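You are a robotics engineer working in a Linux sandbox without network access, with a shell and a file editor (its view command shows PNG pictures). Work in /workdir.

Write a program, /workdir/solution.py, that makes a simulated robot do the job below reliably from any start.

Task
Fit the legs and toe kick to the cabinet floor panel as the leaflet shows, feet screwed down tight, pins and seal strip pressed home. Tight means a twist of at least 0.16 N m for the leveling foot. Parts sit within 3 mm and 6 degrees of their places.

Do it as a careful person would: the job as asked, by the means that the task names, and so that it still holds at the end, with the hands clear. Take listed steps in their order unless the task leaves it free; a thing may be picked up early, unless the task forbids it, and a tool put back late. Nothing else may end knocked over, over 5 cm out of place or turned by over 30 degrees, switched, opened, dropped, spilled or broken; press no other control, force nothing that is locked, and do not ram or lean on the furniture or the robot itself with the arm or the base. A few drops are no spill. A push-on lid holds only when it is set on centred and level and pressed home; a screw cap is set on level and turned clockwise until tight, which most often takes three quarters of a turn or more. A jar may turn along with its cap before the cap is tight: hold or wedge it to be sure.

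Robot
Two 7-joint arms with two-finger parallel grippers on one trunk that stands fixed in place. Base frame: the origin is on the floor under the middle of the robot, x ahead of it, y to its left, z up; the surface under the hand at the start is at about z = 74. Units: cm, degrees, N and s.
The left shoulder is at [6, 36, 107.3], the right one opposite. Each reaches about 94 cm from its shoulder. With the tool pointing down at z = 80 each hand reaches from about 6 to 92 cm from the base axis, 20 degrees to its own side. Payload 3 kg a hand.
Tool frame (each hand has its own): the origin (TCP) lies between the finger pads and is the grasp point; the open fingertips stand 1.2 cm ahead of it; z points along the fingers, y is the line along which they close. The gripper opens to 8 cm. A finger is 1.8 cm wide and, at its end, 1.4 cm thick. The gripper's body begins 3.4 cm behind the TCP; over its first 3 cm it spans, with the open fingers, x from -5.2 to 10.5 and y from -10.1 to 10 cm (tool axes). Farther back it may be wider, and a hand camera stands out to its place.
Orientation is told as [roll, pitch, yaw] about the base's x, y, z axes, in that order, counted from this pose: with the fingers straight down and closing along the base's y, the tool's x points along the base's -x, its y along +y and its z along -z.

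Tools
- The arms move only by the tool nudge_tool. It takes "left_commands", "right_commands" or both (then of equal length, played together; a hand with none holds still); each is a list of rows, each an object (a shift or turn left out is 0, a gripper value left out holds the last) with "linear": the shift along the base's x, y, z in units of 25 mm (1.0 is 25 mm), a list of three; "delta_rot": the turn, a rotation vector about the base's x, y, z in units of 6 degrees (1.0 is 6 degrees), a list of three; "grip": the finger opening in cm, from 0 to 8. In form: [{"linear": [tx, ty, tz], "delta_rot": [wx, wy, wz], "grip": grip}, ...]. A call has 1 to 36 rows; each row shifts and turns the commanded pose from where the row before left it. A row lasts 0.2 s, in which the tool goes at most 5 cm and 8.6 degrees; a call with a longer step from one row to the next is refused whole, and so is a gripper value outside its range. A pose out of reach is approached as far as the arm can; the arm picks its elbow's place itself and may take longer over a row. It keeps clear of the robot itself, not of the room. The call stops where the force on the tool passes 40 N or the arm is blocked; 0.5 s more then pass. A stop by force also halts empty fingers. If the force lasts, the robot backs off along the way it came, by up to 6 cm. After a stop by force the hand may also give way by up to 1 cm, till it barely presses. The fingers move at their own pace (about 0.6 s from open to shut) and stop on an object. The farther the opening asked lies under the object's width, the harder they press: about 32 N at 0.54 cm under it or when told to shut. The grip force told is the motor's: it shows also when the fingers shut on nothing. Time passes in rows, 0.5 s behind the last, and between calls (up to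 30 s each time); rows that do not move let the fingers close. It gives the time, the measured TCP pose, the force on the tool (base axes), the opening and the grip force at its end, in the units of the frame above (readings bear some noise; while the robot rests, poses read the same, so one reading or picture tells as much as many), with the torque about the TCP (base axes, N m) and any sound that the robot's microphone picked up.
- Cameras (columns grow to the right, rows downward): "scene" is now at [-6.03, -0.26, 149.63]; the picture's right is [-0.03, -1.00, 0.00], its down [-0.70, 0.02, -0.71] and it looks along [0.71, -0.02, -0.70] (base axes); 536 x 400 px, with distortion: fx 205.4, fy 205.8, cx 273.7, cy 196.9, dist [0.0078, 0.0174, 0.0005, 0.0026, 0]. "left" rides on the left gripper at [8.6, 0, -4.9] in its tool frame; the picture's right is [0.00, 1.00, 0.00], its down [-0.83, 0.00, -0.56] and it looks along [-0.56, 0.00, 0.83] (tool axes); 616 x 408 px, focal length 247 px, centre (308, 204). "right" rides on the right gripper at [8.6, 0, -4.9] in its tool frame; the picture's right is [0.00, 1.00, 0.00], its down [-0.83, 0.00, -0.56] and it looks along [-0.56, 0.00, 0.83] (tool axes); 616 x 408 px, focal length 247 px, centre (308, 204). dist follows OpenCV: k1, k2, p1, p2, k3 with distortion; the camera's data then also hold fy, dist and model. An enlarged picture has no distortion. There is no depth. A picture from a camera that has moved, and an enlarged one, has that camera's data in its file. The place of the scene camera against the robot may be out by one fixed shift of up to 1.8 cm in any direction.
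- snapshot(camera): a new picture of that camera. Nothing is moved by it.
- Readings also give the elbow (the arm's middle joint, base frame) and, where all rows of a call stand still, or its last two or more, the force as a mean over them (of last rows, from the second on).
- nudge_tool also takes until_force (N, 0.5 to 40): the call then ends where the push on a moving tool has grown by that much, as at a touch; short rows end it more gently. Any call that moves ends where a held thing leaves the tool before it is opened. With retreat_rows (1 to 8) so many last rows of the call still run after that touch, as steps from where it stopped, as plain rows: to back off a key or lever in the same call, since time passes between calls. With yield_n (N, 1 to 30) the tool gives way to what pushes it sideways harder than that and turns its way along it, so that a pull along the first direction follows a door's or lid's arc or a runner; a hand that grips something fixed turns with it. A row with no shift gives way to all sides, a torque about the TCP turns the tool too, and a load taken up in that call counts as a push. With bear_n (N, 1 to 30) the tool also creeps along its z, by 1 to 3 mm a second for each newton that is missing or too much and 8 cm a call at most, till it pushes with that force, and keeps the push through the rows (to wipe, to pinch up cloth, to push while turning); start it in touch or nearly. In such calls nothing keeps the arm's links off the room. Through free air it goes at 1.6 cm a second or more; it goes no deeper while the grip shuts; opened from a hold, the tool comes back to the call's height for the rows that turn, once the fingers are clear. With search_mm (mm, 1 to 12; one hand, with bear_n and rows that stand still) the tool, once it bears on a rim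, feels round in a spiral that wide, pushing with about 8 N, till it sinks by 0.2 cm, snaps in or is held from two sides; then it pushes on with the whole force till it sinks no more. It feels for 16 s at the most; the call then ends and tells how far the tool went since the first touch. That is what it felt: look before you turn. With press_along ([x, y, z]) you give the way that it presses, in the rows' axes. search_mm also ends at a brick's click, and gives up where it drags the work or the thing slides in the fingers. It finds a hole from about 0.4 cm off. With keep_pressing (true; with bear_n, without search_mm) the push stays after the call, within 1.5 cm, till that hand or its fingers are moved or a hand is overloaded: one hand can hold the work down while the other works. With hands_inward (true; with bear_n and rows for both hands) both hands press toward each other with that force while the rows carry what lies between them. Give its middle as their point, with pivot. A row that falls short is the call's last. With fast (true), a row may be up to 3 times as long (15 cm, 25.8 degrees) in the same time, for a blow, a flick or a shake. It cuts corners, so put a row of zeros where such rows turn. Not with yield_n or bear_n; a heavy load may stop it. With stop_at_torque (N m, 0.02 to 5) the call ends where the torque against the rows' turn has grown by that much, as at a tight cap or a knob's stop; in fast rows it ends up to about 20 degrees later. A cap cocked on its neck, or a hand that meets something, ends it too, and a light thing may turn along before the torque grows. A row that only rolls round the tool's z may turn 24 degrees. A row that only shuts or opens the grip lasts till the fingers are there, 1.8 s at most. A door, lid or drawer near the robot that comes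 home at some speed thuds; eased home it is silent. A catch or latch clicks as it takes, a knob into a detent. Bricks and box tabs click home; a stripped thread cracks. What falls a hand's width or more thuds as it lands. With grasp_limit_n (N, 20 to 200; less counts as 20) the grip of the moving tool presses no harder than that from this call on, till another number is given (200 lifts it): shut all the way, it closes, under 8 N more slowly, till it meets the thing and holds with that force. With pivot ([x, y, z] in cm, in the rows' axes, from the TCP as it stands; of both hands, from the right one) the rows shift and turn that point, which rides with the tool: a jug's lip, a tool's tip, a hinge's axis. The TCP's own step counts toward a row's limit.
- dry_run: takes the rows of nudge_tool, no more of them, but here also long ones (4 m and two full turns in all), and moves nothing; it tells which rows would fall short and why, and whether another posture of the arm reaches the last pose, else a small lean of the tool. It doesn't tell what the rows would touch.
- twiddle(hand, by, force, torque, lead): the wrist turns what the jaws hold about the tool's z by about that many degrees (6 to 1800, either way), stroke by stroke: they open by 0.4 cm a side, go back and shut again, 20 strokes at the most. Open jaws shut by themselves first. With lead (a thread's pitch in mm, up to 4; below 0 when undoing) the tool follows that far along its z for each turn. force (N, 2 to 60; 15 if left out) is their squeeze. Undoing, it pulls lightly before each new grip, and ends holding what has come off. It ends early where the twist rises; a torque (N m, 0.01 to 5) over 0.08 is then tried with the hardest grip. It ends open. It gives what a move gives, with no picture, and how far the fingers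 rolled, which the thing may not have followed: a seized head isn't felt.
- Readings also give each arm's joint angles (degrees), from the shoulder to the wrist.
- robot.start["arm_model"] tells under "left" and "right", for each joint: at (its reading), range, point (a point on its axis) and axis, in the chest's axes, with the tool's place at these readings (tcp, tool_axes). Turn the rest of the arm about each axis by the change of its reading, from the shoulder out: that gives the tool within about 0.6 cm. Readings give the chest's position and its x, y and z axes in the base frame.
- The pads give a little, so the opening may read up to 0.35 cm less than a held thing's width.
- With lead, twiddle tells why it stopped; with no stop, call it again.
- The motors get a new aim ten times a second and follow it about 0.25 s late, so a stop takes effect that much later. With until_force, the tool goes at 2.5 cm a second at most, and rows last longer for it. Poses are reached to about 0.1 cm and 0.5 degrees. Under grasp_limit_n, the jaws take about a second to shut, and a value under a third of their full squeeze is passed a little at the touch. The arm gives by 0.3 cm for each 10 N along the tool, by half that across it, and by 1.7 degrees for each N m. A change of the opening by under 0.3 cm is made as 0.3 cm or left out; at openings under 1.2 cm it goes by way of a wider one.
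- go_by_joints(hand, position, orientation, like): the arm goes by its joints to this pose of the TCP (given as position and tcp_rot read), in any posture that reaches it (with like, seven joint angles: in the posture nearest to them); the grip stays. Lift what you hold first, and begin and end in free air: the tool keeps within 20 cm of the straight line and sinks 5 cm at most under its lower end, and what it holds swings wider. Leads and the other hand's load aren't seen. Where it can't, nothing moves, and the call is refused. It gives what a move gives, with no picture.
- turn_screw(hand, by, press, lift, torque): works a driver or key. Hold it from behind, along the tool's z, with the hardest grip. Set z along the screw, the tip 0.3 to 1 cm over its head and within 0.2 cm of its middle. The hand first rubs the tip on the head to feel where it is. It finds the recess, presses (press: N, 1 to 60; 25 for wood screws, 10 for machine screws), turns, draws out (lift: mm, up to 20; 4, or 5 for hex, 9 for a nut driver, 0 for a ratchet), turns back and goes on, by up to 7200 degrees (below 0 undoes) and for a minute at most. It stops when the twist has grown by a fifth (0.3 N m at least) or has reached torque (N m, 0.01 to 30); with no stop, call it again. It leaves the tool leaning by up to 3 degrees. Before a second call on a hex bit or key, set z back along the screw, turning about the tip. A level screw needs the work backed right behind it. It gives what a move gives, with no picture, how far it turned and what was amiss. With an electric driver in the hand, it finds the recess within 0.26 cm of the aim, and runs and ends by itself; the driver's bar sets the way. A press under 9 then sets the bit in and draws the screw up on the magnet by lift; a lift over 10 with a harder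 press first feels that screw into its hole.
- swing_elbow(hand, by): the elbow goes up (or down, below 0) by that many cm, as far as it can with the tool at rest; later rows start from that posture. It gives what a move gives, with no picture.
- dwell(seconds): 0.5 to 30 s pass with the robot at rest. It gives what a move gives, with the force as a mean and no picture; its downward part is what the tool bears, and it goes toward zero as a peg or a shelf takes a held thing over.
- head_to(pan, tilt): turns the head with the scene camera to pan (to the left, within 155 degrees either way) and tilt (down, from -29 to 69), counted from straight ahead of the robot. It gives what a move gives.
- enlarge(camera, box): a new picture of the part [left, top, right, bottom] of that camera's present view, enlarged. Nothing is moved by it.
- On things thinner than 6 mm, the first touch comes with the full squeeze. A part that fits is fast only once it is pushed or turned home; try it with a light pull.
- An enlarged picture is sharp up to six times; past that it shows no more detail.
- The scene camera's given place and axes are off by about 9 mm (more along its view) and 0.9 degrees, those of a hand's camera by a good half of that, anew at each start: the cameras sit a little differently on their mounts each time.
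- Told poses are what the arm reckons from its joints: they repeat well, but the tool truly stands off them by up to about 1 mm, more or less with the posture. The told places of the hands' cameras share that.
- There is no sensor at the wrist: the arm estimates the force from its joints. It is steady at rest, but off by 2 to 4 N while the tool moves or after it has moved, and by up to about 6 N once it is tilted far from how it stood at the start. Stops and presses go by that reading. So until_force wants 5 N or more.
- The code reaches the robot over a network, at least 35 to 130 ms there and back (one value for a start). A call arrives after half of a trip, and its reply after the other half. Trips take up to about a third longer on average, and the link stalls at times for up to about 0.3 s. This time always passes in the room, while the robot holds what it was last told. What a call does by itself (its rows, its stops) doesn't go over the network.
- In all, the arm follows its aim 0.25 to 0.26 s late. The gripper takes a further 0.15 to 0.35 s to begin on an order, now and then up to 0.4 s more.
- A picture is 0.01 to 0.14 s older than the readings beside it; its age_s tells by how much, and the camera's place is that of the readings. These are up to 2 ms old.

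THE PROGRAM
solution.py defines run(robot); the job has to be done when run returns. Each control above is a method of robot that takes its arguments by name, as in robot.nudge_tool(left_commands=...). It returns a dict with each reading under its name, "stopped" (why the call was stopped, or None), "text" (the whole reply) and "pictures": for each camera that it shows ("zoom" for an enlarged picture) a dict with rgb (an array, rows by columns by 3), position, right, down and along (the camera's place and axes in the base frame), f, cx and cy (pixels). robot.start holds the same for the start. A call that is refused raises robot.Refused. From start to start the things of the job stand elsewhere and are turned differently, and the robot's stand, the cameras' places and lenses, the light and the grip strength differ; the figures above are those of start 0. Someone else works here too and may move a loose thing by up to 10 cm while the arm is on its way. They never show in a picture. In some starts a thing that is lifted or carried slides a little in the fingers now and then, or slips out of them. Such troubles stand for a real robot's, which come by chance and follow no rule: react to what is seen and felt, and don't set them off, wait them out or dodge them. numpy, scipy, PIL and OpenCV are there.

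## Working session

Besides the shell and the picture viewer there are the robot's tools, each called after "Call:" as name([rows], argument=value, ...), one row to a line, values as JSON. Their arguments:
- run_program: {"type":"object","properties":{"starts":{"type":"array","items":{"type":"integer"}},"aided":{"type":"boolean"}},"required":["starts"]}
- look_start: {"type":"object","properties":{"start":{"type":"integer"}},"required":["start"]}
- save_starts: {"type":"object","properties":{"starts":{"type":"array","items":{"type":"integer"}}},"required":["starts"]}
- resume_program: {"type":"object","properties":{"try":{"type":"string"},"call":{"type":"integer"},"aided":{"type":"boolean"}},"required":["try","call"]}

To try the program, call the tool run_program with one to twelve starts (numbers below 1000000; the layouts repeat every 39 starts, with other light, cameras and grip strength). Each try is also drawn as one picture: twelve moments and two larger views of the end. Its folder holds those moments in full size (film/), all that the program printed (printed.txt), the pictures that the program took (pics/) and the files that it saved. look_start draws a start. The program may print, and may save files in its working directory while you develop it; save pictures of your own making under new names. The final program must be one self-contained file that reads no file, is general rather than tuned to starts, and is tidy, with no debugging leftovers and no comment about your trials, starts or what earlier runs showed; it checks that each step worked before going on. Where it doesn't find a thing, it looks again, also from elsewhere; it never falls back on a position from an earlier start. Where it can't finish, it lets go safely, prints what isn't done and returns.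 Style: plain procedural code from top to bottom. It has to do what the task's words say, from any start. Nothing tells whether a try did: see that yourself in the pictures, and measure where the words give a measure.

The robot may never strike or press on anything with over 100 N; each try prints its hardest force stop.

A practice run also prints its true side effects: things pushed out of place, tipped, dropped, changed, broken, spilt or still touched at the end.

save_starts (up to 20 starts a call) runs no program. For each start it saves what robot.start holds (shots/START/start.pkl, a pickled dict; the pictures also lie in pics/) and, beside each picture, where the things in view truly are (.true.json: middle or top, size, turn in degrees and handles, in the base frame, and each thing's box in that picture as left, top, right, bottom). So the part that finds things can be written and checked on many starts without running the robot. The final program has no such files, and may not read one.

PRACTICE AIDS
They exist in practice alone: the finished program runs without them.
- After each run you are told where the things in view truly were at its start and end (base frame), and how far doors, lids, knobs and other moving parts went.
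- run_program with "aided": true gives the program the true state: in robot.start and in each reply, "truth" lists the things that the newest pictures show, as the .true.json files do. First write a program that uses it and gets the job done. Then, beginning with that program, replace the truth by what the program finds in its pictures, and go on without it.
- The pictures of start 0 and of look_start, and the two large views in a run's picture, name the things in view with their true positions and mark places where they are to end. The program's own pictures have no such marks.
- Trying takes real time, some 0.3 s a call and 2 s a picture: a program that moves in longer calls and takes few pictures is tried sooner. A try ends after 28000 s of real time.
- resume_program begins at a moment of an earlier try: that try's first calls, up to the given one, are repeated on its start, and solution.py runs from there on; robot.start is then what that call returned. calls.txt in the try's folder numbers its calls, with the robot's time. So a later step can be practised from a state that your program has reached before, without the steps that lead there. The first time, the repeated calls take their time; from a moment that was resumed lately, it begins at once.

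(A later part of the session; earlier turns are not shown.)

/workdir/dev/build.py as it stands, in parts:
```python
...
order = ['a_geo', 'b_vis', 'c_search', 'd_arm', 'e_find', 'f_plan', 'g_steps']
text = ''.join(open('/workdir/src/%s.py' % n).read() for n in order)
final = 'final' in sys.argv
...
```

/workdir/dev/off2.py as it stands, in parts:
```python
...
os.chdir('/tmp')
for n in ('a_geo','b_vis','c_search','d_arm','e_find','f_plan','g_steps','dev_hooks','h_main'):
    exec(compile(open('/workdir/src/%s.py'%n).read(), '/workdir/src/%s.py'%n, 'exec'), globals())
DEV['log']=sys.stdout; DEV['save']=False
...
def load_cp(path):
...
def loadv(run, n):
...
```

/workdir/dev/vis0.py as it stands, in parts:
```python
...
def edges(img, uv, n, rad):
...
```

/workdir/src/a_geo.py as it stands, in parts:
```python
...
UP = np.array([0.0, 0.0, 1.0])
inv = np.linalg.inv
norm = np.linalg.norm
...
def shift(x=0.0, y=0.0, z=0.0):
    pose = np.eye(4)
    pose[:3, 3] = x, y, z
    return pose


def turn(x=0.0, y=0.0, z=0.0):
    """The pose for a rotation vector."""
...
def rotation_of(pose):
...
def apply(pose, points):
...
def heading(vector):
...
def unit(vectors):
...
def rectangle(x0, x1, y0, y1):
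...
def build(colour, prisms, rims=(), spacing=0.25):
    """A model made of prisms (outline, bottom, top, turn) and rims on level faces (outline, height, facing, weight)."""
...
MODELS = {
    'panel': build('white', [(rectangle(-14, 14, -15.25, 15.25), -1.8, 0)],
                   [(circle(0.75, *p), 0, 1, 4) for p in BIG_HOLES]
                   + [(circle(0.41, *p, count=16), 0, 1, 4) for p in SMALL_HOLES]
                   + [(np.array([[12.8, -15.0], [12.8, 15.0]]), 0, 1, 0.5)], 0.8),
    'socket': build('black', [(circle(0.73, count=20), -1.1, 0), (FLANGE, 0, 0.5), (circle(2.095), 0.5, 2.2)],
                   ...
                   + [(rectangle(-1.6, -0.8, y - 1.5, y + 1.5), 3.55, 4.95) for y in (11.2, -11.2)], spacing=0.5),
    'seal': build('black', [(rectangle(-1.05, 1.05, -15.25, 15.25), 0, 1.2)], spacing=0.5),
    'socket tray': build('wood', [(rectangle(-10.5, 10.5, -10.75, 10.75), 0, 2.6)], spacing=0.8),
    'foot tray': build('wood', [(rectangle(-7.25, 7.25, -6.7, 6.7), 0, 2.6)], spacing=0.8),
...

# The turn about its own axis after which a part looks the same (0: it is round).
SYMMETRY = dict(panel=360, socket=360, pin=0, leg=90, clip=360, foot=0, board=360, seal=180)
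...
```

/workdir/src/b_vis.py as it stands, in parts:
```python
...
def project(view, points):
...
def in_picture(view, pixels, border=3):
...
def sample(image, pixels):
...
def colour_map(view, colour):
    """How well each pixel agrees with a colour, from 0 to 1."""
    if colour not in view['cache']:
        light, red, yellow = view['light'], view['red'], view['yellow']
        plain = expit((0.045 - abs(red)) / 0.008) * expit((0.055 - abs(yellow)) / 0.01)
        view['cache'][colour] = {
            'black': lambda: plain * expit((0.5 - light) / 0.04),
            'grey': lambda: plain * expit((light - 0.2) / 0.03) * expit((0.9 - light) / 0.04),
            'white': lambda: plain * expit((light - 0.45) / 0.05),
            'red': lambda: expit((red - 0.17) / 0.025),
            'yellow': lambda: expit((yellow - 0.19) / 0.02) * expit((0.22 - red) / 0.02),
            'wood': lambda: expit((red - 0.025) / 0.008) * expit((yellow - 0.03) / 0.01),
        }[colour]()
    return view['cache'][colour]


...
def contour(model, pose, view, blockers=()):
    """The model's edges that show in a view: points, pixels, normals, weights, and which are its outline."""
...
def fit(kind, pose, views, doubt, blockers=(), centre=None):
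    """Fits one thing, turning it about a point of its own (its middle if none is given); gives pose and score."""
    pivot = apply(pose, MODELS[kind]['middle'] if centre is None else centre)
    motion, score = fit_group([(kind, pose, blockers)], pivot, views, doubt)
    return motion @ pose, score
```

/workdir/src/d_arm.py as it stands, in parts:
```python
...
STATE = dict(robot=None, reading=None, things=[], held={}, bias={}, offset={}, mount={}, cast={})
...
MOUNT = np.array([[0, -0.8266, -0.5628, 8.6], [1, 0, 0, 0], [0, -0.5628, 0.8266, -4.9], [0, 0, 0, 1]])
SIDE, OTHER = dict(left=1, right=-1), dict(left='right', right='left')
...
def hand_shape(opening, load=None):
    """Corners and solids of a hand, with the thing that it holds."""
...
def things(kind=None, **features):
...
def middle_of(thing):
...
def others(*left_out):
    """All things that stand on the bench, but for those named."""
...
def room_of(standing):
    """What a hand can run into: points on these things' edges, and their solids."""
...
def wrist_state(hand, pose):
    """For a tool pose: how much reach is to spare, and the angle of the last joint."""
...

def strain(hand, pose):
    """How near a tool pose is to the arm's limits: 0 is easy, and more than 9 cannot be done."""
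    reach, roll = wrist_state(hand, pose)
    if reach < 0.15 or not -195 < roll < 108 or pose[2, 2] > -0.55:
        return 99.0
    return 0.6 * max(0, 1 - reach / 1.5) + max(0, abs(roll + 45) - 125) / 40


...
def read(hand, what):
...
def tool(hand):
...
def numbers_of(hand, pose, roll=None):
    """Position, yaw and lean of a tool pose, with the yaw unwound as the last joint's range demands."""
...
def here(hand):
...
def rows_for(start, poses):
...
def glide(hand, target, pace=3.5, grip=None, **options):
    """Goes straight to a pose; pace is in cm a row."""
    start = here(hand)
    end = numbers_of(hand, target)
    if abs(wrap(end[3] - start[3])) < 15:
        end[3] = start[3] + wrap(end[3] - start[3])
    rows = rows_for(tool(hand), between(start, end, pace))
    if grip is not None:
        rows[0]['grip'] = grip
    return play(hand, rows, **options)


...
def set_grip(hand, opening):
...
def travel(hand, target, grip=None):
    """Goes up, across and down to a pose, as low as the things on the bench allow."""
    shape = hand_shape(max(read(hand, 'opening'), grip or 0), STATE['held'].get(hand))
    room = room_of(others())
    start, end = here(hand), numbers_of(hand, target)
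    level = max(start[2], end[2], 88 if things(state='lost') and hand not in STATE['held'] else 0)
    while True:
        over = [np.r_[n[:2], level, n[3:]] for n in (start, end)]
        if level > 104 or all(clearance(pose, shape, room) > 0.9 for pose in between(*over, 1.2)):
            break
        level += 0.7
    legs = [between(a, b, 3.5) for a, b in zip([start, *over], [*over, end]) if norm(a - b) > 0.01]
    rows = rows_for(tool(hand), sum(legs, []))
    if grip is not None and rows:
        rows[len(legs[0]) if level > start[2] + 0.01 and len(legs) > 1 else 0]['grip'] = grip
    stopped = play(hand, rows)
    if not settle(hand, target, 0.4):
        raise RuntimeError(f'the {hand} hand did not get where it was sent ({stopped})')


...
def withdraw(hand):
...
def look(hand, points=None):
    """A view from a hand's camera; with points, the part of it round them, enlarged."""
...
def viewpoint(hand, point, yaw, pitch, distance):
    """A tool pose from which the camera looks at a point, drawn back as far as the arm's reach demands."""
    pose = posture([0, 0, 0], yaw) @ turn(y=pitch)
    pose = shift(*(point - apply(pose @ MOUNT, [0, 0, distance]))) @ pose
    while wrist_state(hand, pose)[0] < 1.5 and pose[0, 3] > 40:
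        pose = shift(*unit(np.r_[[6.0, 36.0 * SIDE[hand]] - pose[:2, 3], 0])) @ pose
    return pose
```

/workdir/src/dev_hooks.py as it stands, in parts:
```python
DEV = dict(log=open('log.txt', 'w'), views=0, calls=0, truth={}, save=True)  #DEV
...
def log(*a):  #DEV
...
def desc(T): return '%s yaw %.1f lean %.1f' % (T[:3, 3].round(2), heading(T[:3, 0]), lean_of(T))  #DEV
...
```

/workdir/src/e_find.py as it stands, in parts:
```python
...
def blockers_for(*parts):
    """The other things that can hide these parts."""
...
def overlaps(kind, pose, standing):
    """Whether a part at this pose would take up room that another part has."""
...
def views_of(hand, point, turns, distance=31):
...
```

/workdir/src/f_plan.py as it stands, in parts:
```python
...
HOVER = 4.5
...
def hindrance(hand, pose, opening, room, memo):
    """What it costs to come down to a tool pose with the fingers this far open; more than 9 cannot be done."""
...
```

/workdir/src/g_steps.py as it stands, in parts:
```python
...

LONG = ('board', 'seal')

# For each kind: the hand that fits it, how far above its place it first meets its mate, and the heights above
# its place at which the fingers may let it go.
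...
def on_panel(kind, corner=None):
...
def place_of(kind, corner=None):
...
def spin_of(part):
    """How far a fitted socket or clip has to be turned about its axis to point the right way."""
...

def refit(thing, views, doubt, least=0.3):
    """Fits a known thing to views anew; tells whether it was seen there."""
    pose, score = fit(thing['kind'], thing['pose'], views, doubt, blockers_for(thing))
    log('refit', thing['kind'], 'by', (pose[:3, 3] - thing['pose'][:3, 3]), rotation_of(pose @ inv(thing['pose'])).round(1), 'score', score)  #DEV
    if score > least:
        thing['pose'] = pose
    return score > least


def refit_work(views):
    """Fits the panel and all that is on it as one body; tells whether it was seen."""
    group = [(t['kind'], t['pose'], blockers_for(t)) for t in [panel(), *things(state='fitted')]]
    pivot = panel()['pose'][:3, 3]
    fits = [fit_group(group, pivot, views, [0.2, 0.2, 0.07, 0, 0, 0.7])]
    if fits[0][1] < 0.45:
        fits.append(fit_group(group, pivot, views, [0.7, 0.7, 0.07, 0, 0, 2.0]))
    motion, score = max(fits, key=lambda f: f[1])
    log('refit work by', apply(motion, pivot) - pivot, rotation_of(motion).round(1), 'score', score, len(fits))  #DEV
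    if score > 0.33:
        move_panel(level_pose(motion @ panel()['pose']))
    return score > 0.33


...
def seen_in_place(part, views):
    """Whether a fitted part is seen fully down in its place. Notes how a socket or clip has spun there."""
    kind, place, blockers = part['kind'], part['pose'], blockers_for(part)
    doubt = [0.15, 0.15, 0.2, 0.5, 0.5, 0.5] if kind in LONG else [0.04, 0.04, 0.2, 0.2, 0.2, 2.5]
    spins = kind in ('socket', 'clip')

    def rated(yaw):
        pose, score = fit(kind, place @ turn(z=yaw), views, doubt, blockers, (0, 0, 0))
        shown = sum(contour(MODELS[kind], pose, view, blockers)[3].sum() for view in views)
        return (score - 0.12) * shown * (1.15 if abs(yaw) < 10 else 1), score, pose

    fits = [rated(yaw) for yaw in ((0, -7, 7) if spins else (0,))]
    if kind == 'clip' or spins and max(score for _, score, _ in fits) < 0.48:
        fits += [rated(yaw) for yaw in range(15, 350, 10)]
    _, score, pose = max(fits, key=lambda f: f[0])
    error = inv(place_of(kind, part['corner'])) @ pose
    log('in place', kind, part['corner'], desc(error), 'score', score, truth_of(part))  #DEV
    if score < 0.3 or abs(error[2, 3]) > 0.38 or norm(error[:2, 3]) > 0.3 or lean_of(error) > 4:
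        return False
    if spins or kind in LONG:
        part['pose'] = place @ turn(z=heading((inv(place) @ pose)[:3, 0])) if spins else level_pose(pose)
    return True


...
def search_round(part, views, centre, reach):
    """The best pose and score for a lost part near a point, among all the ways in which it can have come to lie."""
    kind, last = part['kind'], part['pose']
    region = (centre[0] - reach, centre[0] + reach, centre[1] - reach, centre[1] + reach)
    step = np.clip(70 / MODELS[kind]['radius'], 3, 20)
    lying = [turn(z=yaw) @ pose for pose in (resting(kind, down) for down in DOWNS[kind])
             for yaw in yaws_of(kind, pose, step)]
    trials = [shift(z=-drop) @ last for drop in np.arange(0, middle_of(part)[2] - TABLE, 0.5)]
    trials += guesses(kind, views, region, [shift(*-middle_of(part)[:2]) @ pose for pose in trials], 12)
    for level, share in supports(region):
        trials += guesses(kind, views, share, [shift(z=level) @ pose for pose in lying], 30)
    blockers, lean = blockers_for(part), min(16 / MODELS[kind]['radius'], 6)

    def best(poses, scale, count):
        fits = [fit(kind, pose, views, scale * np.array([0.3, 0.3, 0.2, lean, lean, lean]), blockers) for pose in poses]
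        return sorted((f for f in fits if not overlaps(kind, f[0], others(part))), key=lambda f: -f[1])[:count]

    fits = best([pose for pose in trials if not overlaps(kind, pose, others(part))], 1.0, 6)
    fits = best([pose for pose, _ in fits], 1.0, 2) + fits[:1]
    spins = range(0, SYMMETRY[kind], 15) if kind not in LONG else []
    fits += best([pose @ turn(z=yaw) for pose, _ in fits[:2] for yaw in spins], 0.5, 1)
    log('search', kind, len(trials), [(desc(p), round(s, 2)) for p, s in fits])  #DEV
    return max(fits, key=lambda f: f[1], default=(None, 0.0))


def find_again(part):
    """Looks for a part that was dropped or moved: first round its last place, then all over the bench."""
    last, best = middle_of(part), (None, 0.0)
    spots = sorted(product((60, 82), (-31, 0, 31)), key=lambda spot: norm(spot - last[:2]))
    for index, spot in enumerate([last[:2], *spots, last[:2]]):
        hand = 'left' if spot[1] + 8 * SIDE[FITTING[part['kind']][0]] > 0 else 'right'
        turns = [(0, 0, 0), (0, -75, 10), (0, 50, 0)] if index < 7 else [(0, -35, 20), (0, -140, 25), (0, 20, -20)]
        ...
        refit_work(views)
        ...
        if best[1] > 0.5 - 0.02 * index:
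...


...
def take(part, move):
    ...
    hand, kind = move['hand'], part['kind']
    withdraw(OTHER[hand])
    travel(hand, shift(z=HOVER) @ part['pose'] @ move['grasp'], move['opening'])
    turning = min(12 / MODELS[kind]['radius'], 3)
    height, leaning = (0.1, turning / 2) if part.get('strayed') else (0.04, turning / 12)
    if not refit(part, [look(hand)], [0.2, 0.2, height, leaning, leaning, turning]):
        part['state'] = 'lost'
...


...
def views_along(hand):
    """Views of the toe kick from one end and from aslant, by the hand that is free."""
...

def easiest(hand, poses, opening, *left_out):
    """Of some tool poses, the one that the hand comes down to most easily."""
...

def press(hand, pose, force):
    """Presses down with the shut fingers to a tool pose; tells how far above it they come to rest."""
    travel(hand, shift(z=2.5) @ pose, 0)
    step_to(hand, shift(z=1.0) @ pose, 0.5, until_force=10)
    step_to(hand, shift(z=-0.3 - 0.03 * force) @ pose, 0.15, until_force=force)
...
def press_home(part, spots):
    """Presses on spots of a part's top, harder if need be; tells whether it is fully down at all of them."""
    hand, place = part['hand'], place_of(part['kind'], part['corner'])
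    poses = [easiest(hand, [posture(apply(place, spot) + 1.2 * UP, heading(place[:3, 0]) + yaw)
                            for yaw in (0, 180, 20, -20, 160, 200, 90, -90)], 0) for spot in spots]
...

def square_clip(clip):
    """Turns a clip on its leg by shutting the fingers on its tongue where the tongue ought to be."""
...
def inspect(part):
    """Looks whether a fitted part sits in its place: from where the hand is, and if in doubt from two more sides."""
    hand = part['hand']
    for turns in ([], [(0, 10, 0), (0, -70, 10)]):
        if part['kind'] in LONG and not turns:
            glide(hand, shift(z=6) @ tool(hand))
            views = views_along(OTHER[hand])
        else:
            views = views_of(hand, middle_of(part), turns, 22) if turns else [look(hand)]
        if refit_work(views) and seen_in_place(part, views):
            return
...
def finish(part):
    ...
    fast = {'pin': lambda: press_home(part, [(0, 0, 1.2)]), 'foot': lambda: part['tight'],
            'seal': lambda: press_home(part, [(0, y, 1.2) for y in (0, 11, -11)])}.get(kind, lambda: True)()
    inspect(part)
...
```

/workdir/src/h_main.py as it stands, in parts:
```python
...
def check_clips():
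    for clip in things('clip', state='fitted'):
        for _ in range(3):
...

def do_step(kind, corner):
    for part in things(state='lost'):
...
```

View /tmp/m.png

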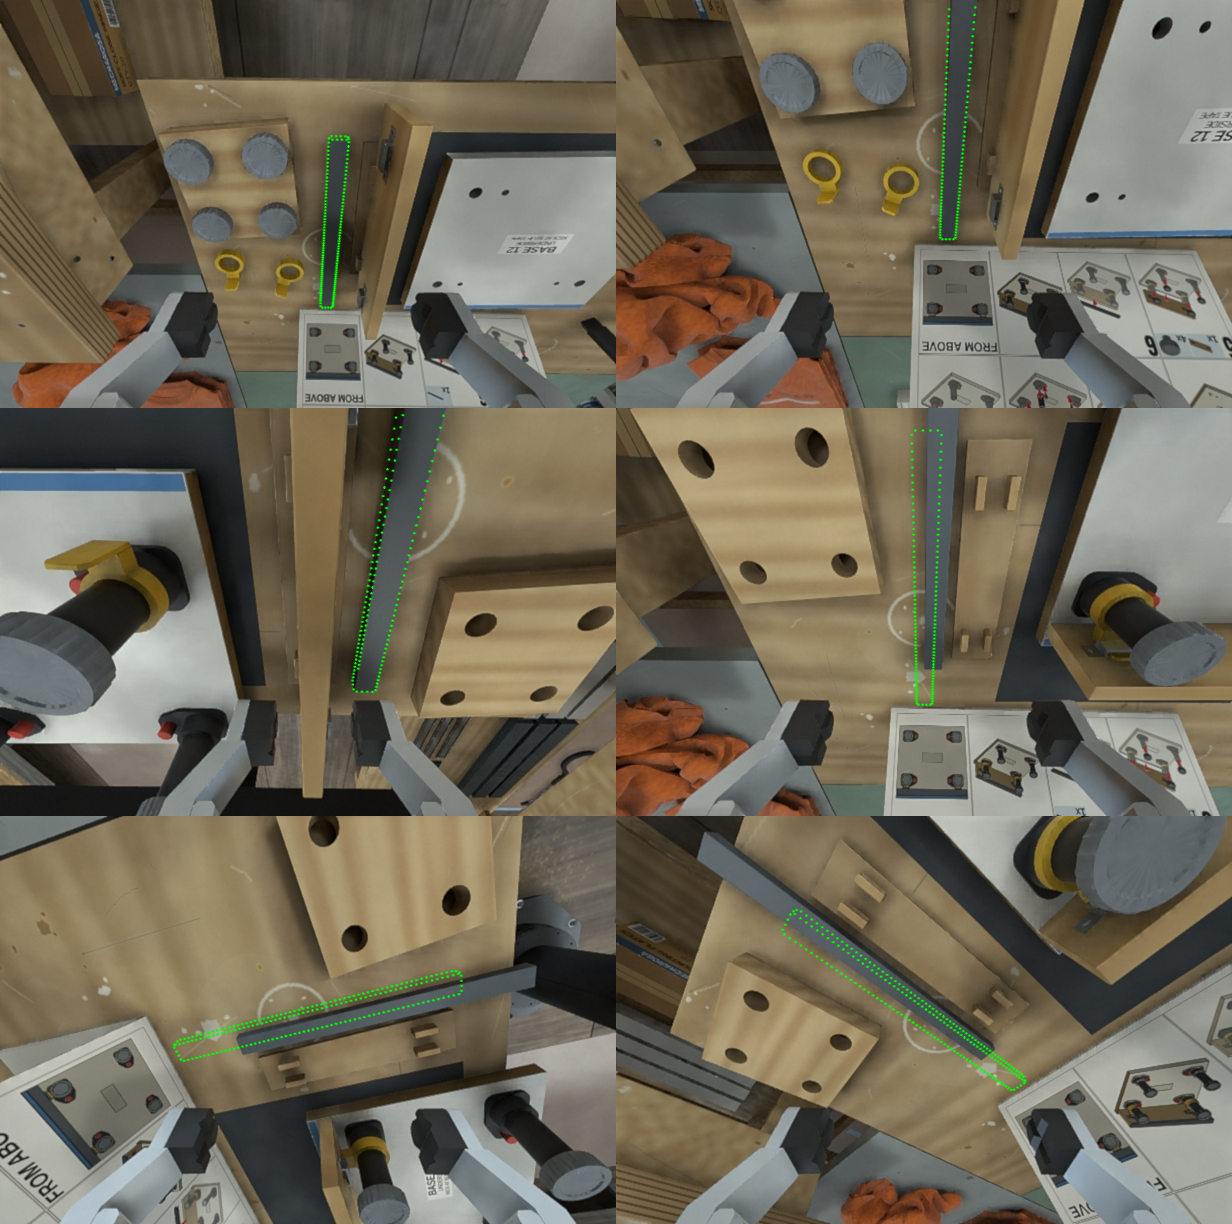

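```bash
cd /workdir
cat > /tmp/t1.py <<'E'
exec(open('/workdir/dev/off2.py').read())
# seal colour in several views
for run,ns,P in (('012_start4',(9,10,11),shift(72.69,-27.9,74)@turn(z=89.7)),('012_start2',(9,10,11),shift(72.51,-27.18,74)@turn(z=93.3)),('012_start5',(9,10,11),shift(72.82,-27.76,74)@turn(z=89.4)),('015_start4',(211,212,213,214),shift(65.7,-26.88,74)@turn(z=89.5))):
    for n in ns:
        v=loadv(run,n); px=project(v,apply(P,[[0,y,1.2] for y in np.linspace(-14,14,15)])); px=px[in_picture(v,px)]
        print(run,n,*[(k,np.percentile(sample(v[k],px),[10,50,90]).round(3)) for k in ('light','red','yellow')])
v=loadv('015_start4',216); px=np.array([[316,250.],[316,270],[316,285]]); print(*[(k,sample(v[k],px).round(3)) for k in ('light','red','yellow')])
E
python3 /tmp/t1.py
```

```text
012_start4 9 ('light', array([0.232, 0.331, 0.365])) ('red', array([-0.019, -0.017, -0.011])) ('yellow', array([-0.022, -0.018, -0.006]))
012_start4 10 ('light', array([0.338, 0.356, 0.391])) ('red', array([-0.019, -0.016, -0.015])) ('yellow', array([-0.021, -0.018, -0.017]))
012_start4 11 ('light', array([0.262, 0.355, 0.372])) ('red', array([-0.018, -0.016, -0.013])) ('yellow', array([-0.021, -0.02 , -0.013]))
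012_start2 9 ('light', array([0.316, 0.413, 0.497])) ('red', array([-0.018, -0.013, -0.011])) ('yellow', array([-0.022, -0.015, -0.011]))
012_start2 10 ('light', array([0.396, 0.432, 0.521])) ('red', array([-0.017, -0.016, -0.014])) ('yellow', array([-0.019, -0.017, -0.014]))
012_start2 11 ('light', array([0.258, 0.475, 0.557])) ('red', array([-0.017, -0.015, -0.011])) ('yellow', array([-0.021, -0.018, -0.01 ]))
012_start5 9 ('light', array([0.286, 0.377, 0.474])) ('red', array([0.019, 0.022, 0.026])) ('yellow', array([-0.009, -0.004,  0.001]))
012_start5 10 ('light', array([0.327, 0.384, 0.417])) ('red', array([0.021, 0.024, 0.025])) ('yellow', array([-0.005, -0.002, -0.001]))
012_start5 11 ('light', array([0.221, 0.41 , 0.515])) ('red', array([0.022, 0.024, 0.025])) ('yellow', array([-0.007, -0.002,  0.002]))
015_start4 211 ('light', array([0.391, 0.501, 0.543])) ('red', array([-0.024, -0.022, -0.021])) ('yellow', array([-0.028, -0.026, -0.024]))
015_start4 212 ('light', array([0.464, 0.49 , 0.534])) ('red', array([-0.023, -0.022, -0.02 ])) ('yellow', array([-0.028, -0.026, -0.025]))
015_start4 213 ('light', array([0.449, 0.514, 0.604])) ('red', array([-0.025, -0.022, -0.018])) ('yellow', array([-0.028, -0.027, -0.024]))
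015_start4 214 ('light', array([0.369, 0.519, 0.562])) ('red', array([-0.024, -0.023, -0.021])) ('yellow', array([-0.028, -0.026, -0.023]))
('light', array([0.747, 0.904, 1.024], dtype=float32)) ('red', array([-0.033, -0.033, -0.034], dtype=float32)) ('yellow', array([-0.039, -0.041, -0.041], dtype=float32))
```

```bash
cd /workdir && python3 - <<'E'
def sub(p, old, new, n=1):
    s=open(p).read(); assert s.count(old)>=1, (p, old); s=s.replace(old,new) if n==0 else s.replace(old,new,n); open(p,'w').write(s)
def between(p, a, b, new):
    s=open(p).read(); i=s.index(a); j=s.index(b,i); open(p,'w').write(s[:i]+new+s[j:])
A,B,C,D,E_,F,G,H=['src/%s.py'%n for n in ('a_geo','b_vis','c_search','d_arm','e_find','f_plan','g_steps','h_main')]
sub(A,"'seal': build('black',","'seal': build('rubber',")
sub(B,"""            'grey': lambda""","""            'rubber': lambda: plain * expit((0.8 - light) / 0.05),
            'grey': lambda""")
sub(A,"""# The turn about its own axis after""","""# Only their ends tell where the long parts lie lengthwise, so the edges there count fourfold.
LONG = ('board', 'seal')
for name in LONG:
    MODELS[name]['edges'] = np.repeat(MODELS[name]['edges'], 1 + 3 * (abs(MODELS[name]['edges'][:, 1]) > 15.2), 0)

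# The turn about its own axis after""")
sub(G,"LONG = ('board', 'seal')\n\n","")
sub(B,"""    return motion @ pose, score
""","""    return motion @ pose, score


def fit_closely(kind, pose, views, doubt, blockers=(), centre=None):
    \"\"\"Like fit, but also tries the part slid along or spun round, and takes what explains the most edges.\"\"\"
    first = fit(kind, pose, views, doubt, blockers, centre)
    if kind in LONG:
        changes = [shift(y=slide) for slide in np.arange(-12, 12.1, 0.75) if slide]
        doubt = [0.25, 0.25, 0.05, 0.2, 0.2, 0.3]
    else:
        changes = [turn(z=yaw) for yaw in range(8, SYMMETRY[kind], 8)]
    fits = [first] + [fit(kind, first[0] @ change, views, doubt, blockers, centre) for change in changes]
    explained = [(score - 0.12) * sum(contour(MODELS[kind], pose, view, blockers)[3].sum() for view in views)
                 for pose, score in fits]
    explained[0] *= 1.03
    return fits[np.argmax(explained)]
""")
between(G,"def refit(thing","def refit_work","""def refit(thing, views, doubt):
    \"\"\"Fits a known thing to views anew; tells whether it was seen at its place.\"\"\"
    fitter = fit_closely if thing['kind'] in LONG else fit
    pose, score = fitter(thing['kind'], thing['pose'], views, doubt, blockers_for(thing))
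    log('refit', thing['kind'], 'by', (pose[:3, 3] - thing['pose'][:3, 3]), rotation_of(pose @ inv(thing['pose'])).round(1), 'score', score)  #DEV
    seen = score > 0.3 and norm(pose[:3, 3] - thing['pose'][:3, 3]) < 1.2
    if seen:
        thing['pose'] = pose
    return seen


""")
between(G,"    kind, place, blockers = part['kind'], part['pose'], blockers_for(part)\n    doubt = [0.15","    error = inv(place_of","""    kind, place = part['kind'], part['pose']
    doubt = [0.15, 0.15, 0.2, 0.5, 0.5, 0.5] if kind in LONG else [0.04, 0.04, 0.2, 0.2, 0.2, 2.5]
    spins = kind in ('socket', 'clip')
    pose, score = (fit if kind == 'leg' else fit_closely)(kind, place, views, doubt, blockers_for(part), (0, 0, 0))
""")
between(G,"    spins = range(0, SYMMETRY[kind], 15)","def find_again","""    fits = [fit_closely(kind, pose, views, 0.5 * doubt, blockers) for pose, _ in fits]
    log('search', kind, len(trials), [(desc(p), round(s, 2)) for p, s in fits])  #DEV
    return max(fits, key=lambda f: f[1], default=(None, 0.0))


""")
between(G,"    blockers, lean = blockers_for(part), min(16","    fits = [fit_closely","""    blockers, lean = blockers_for(part), min(16 / MODELS[kind]['radius'], 6)
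    doubt = np.array([0.3, 0.3, 0.2, lean, lean, lean])

    def best(poses, count):
        fits = [fit(kind, pose, views, doubt, blockers) for pose in poses]
        return sorted((f for f in fits if not overlaps(kind, f[0], others(part))), key=lambda f: -f[1])[:count]

    fits = best([pose for pose in trials if not overlaps(kind, pose, others(part))], 6)
    fits = best([pose for pose, _ in fits], 2) + fits[:1]
""")
# reach guard
sub(D,'''def strain(hand, pose):''','''def within_reach(hand, pose, spare):
    """The pose, drawn toward the shoulder until the arm has this much reach to spare."""
    while wrist_state(hand, pose)[0] < spare and pose[0, 3] > 40:
        pose = shift(*0.2 * unit(np.r_[[6.0, 36.0 * SIDE[hand]] - pose[:2, 3], 0])) @ pose
    return pose


def strain(hand, pose):''')
between(D,"    pose = shift(*(point - apply(pose @ MOUNT, [0, 0, distance]))) @ pose\n","XXXX" if False else "    return pose\n","    pose = within_reach(hand, shift(*(point - apply(pose @ MOUNT, [0, 0, distance]))) @ pose, 1.5)\n")
sub(D,"""    pose = within_reach(hand, shift(*(point - apply(pose @ MOUNT, [0, 0, distance]))) @ pose, 1.5)
    return pose
""","""    return within_reach(hand, shift(*(point - apply(pose @ MOUNT, [0, 0, distance]))) @ pose, 1.5)
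""")
sub(D,"""    rows = rows_for(tool(hand), between(start, end, pace))
""","""    rows = rows_for(tool(hand), [within_reach(hand, pose, 0) for pose in between(start, end, pace)])
""")
sub(D,"""    shape = hand_shape(max(read(hand, 'opening'), grip or 0), STATE['held'].get(hand))
""","""    if wrist_state(hand, target)[0] < -0.1:
        raise RuntimeError(f'the {hand} hand does not reach where it is needed')
    shape = hand_shape(max(read(hand, 'opening'), grip or 0), STATE['held'].get(hand))
""")
sub(D,"    rows = rows_for(tool(hand), sum(legs, []))\n","    rows = rows_for(tool(hand), [within_reach(hand, pose, 0) for pose in sum(legs, [])])\n")
# near hand
between(G,"def easiest(","def press(",'''def easiest(point, yaws, opening, hands):
    """The hand, and its pose at a point with one of these turns, that comes down most easily."""
    memo, room = {}, room_of(others())
    ways = [(hindrance(hand, shift(z=0.4) @ pose, opening, room, memo) + 2 * rank
             + abs(numbers_of(hand, pose)[3] - here(hand)[3]) / 300, hand, pose)
            for rank, hand in enumerate(hands) for pose in (posture(point, yaw) for yaw in yaws)]
    return min(ways, key=lambda way: way[0])[1:]


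''')
sub(G,'''    travel(hand, shift(z=2.5) @ pose, 0)
''','''    withdraw(OTHER[hand])
    if read(hand, 'opening') > 0.3:
        set_grip(hand, 0)
    travel(hand, shift(z=2.5) @ pose)
''')
between(G,"    hand, place = part['hand'], place_of(part['kind'], part['corner'])\n    poses","def square_clip",'''    place, hands = place_of(part['kind'], part['corner']), [part['hand'], OTHER[part['hand']]]
    yaws = heading(place[:3, 0]) + np.array([0, 180, 20, -20, 160, 200, 90, -90])
    for force in (24, 38):
        heights = [press(*easiest(apply(place, spot) + 1.2 * UP, yaws, 0, hands), force) for spot in spots]
        if max(np.abs(heights)) < 0.35:
            return True
    return False


''')
between(G,"def square_clip(clip)","    withdraw(OTHER[hand])\n    travel(hand, shift(z=HOVER) @ pose, 7.5)",'''def square_clip(clip, hand):
    """Turns a clip on its leg by shutting the fingers on its tongue where the tongue ought to be."""
    place = place_of('clip', clip['corner'])
    _, pose = easiest(apply(place, [3.5, 0, 4.0]), heading(place[:3, 0]) + np.array([0, 180]), 7.5, [hand])
''')
sub(G,"[(0, y, 1.2) for y in (0, 11, -11)]","[(0, y, 1.2) for y in (0, -11, 11)]")
between(G,"    hand = part['hand']\n    for turns in ([], ","        if refit_work(views) and seen_in_place(part, views):",'''    hand = part['hand']
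    for turns in ([], [(0, 10, 0), (0, -70, 10)]):
        if part['kind'] in LONG and not turns:
            withdraw('right')
            views = views_along('left')
        else:
            views = views_of(hand, middle_of(part), turns, 22) if turns else [look(hand)]
''')
between(H,"    for clip in things('clip', state='fitted'):","def do_step",'''    for hand, corner in (('left', 2), ('right', 3)):
        clip = on_panel('clip', corner)
        for _ in range(3):
            views = views_of(hand, apply(clip['pose'], [3, 0, 2]), [(0, -80, 10)], 20)
            if not (refit_work(views) and seen_in_place(clip, views)):
                inspect(clip)
            if abs(spin_of(clip)) < 4.5:
                break
            square_clip(clip, hand)


''')
E
cat > /tmp/t1.py <<'E'
exec(open('/workdir/dev/off2.py').read())
load_cp('015_start4/cp_sealNone_1.pkl'); DEV['truth']=None
seal=things('seal')[0]; print(seal['state'])
views=[loadv('015_start4',n) for n in (211,212,213)]
t=time.time(); p,s=search_round(seal,views,middle_of(seal)[:2],12); print(desc(p),s,time.time()-t)
seal['pose']=shift(72.67,-26.88,74)@turn(z=89.5)
t=time.time(); print(refit(seal,[loadv('015_start4',214)],[.2,.2,.1,.4,.4,.8]),time.time()-t)
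seal['pose']=p
t=time.time(); print(refit(seal,[loadv('015_start4',214)],[.2,.2,.1,.4,.4,.8]),time.time()-t)
load_cp('015_start4/cp_boardNone_1.pkl'); b=things('board')[0]
print(refit(b,[loadv('015_start4',205)],[.2,.2,.04,.1,.1,.8]))
b['pose']=b['pose']@shift(y=4); print(refit(b,[loadv('015_start4',205)],[.2,.2,.04,.1,.1,.8]))
b['pose']=b['pose']@shift(y=-8); print(refit(b,[loadv('015_start4',205)],[.2,.2,.04,.1,.1,.8]))
load_cp('015_start4/cp_sealNone_0.pkl'); b=things('board')[0]
print(seen_in_place(b,[loadv('015_start4',n) for n in (208,209)]))
E
python3 /tmp/t1.py
```

```text
lost
[0 0] search seal 44 [('[ 65.9  -26.81  75.25] yaw 89.5 lean 179.7', np.float64(0.77)), ('[ 65.9  -26.81  75.25] yaw 89.5 lean 179.7', np.float64(0.77)), ('[ 65.9  -26.81  75.25] yaw 89.5 lean 179.7', np.float64(0.77))]
[ 65.9  -26.81  75.25] yaw 89.5 lean 179.7 0.7673679063585183 23.725526571273804
[0 0] refit seal by [-7.084  0.107  0.138] [ 0.3 -0.2  0. ] score 0.771
False 0.9776885509490967
[0 0] refit seal by [-0.128  0.039 -0.007] [ 0.1 -0.2 -0. ] score 0.746
True 0.8161976337432861
[0 0] refit board by [-0.093 -0.026 -0.045] [-0.  -0.  -0.3] score 0.777
True
[0 0] refit board by [ 3.998  0.043 -0.03 ] [ 0.   0.1 -0. ] score 0.779
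False
[0 0] refit board by [-4.418 -0.063 -0.123] [-0.1 -0.2  0. ] score 0.787
False
[0 0] in place board None [-0.1   0.03  0.01] yaw -0.2 lean 0.3 score 0.75 None
True
```

```bash
cd /workdir && cat > dev/ed.py <<'E'
def sub(p, old, new, n=1):
    s=open(p).read(); assert s.count(old)>=1, (p, old); s=s.replace(old,new) if n==0 else s.replace(old,new,n); open(p,'w').write(s)
def between(p, a, b, new):
    s=open(p).read(); i=s.index(a); j=s.index(b,i); open(p,'w').write(s[:i]+new+s[j:])
A,B,C,D,E_,F,G,H=['/workdir/src/%s.py'%n for n in ('a_geo','b_vis','c_search','d_arm','e_find','f_plan','g_steps','h_main')]
E
python3 - <<'E'
exec(open('/workdir/dev/ed.py').read())
sub(A,"[(rectangle(-1.05, 1.05, -15.25, 15.25), 0, 1.2)], spacing=0.5),","[(rectangle(-1.05, 1.05, -15.25, 15.25), 0, 1.2)],\n                  [(rectangle(-0.82, 0.82, -15.1, 15.1), 0, -1, 0.5)], 0.5),")
E
python3 /tmp/t1.py | head -3; python3 dev/build.py h_main x_end resume=runs/012_start4/cp_board2.pkl
```

```text
lost
[0 0] search seal 44 [('[ 65.9  -26.82  74.05] yaw 89.5 lean 0.3', np.float64(0.77)), ('[ 65.9  -26.82  74.05] yaw 89.5 lean 0.3', np.float64(0.77)), ('[ 65.9  -26.82  74.05] yaw 89.5 lean 0.3', np.float64(0.77))]
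[ 65.9  -26.82  74.05] yaw 89.5 lean 0.3 0.76736592747365 23.51795268058777
resume at call 366
1617 linesTraceback (most recent call last):
  File "/tmp/t1.py", line 9, in <module>
    t=time.time(); print(refit(seal,[loadv('015_start4',214)],[.2,.2,.1,.4,.4,.8]),time.time()-t)
                         ~~~~~^^^^^^^^^^^^^^^^^^^^^^^^^^^^^^^^^^^^^^^^^^^^^^^^^^^^
  File "/workdir/src/g_steps.py", line 51, in refit
    log('refit', thing['kind'], 'by', (pose[:3, 3] - thing['pose'][:3, 3]), rotation_of(pose @ inv(thing['pose'])).round(1), 'score', score)  #DEV
    ~~~^^^^^^^^^^^^^^^^^^^^^^^^^^^^^^^^^^^^^^^^^^^^^^^^^^^^^^^^^^^^^^^^^^^^^^^^^^^^^^^^^^^^^^^^^^^^^^^^^^^^^^^^^^^^^^^^^^^^^^^^^^^^^^^^^^^^^
  File "/workdir/src/dev_hooks.py", line 7, in log
    print('[%d %.0f]' % (DEV['calls'], t), *[round(x, 3) if isinstance(x, float) else x for x in a], file=DEV['log'], flush=True)  #DEV
    ~~~~~^^^^^^^^^^^^^^^^^^^^^^^^^^^^^^^^^^^^^^^^^^^^^^^^^^^^^^^^^^^^^^^^^^^^^^^^^^^^^^^^^^^^^^^^^^^^^^^^^^^^^^^^^^^^^^^^^^^^^^^^
BrokenPipeError: [Errno 32] Broken pipe
Exception ignored on flushing sys.stdout:
BrokenPipeError: [Errno 32] Broken pipe
```

Call:
resume_program(try="012_start4", call=366, aided=true)

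```text
start 4: the program ran to its end; ended at 1384 s after 95 calls; force stops 0; side effects: none; picture: runs/016_start4/film.png
truly, at the start (base frame, cm): cabinet floor panel middle [72.8, 0.5, 74.9], turned -89.0 degrees; leg socket middle [59.7, 37.5, 77.1], turned -96.0 degrees; cabinet leg middle [89.2, 29.4, 77.6], turned -98.0 degrees; leg socket middle [58.5, 26.0, 77.1], turned -96.0 degrees; cabinet leg middle [82.1, 33.1, 77.6], turned -65.0 degrees; leg socket middle [67.7, 36.6, 77.1], turned -96.0 degrees; cabinet leg middle [93.5, 23.4, 77.6], turned -50.0 degrees; leg socket middle [66.4, 25.1, 77.1], turned -96.0 degrees; cabinet leg middle [82.7, 26.1, 77.6], turned -88.0 degrees; toe kick clip middle [79.5, -34.3, 75.7], turned -115.0 degrees; toe kick clip middle [77.7, -43.2, 75.7], turned -87.0 degrees; toe kick board middle [68.8, -22.7, 78.7], turned 1.0 degrees; locking pin middle [74.9, 37.9, 76.3], turned -96.0 degrees; leveling foot middle [58.5, -35.7, 76.3], turned -85.0 degrees; locking pin middle [74.3, 32.5, 76.3], turned -96.0 degrees; leveling foot middle [59.2, -43.9, 76.3], turned -85.0 degrees
truly, at the end (base frame, cm): cabinet floor panel middle [62.4, 0.2, 74.9], turned -89.0 degrees; leg socket middle [53.0, -10.0, 76.3], turned 89.0 degrees; cabinet leg middle [53.0, -11.2, 79.9], turned 179.0 degrees; leg socket middle [52.8, 10.1, 76.3], turned -91.0 degrees; cabinet leg middle [69.7, 11.5, 79.9], turned -91.0 degrees; leg socket middle [70.0, -9.8, 76.3], turned 89.0 degrees; cabinet leg middle [52.8, 11.2, 79.9], turned -89.0 degrees; leg socket middle [69.7, 10.3, 76.3], turned -89.0 degrees; cabinet leg middle [70.0, -11.0, 79.9], turned -92.0 degrees; toe kick clip middle [70.4, 11.5, 79.7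], turned -90.0 degrees; toe kick clip middle [70.6, -11.0, 79.7], turned -90.0 degrees; toe kick board middle [73.7, 0.3, 79.9], turned -90.0 degrees; locking pin middle [70.0, -7.4, 76.0], turned -130.0 degrees; leveling foot middle [69.7, 11.5, 83.2], turned 88.0 degrees; locking pin middle [69.8, 7.8, 76.0], turned -141.0 degrees; leveling foot middle [70.0, -11.0, 83.2], turned 127.0 degrees
the seal is not where it was
Done.
```

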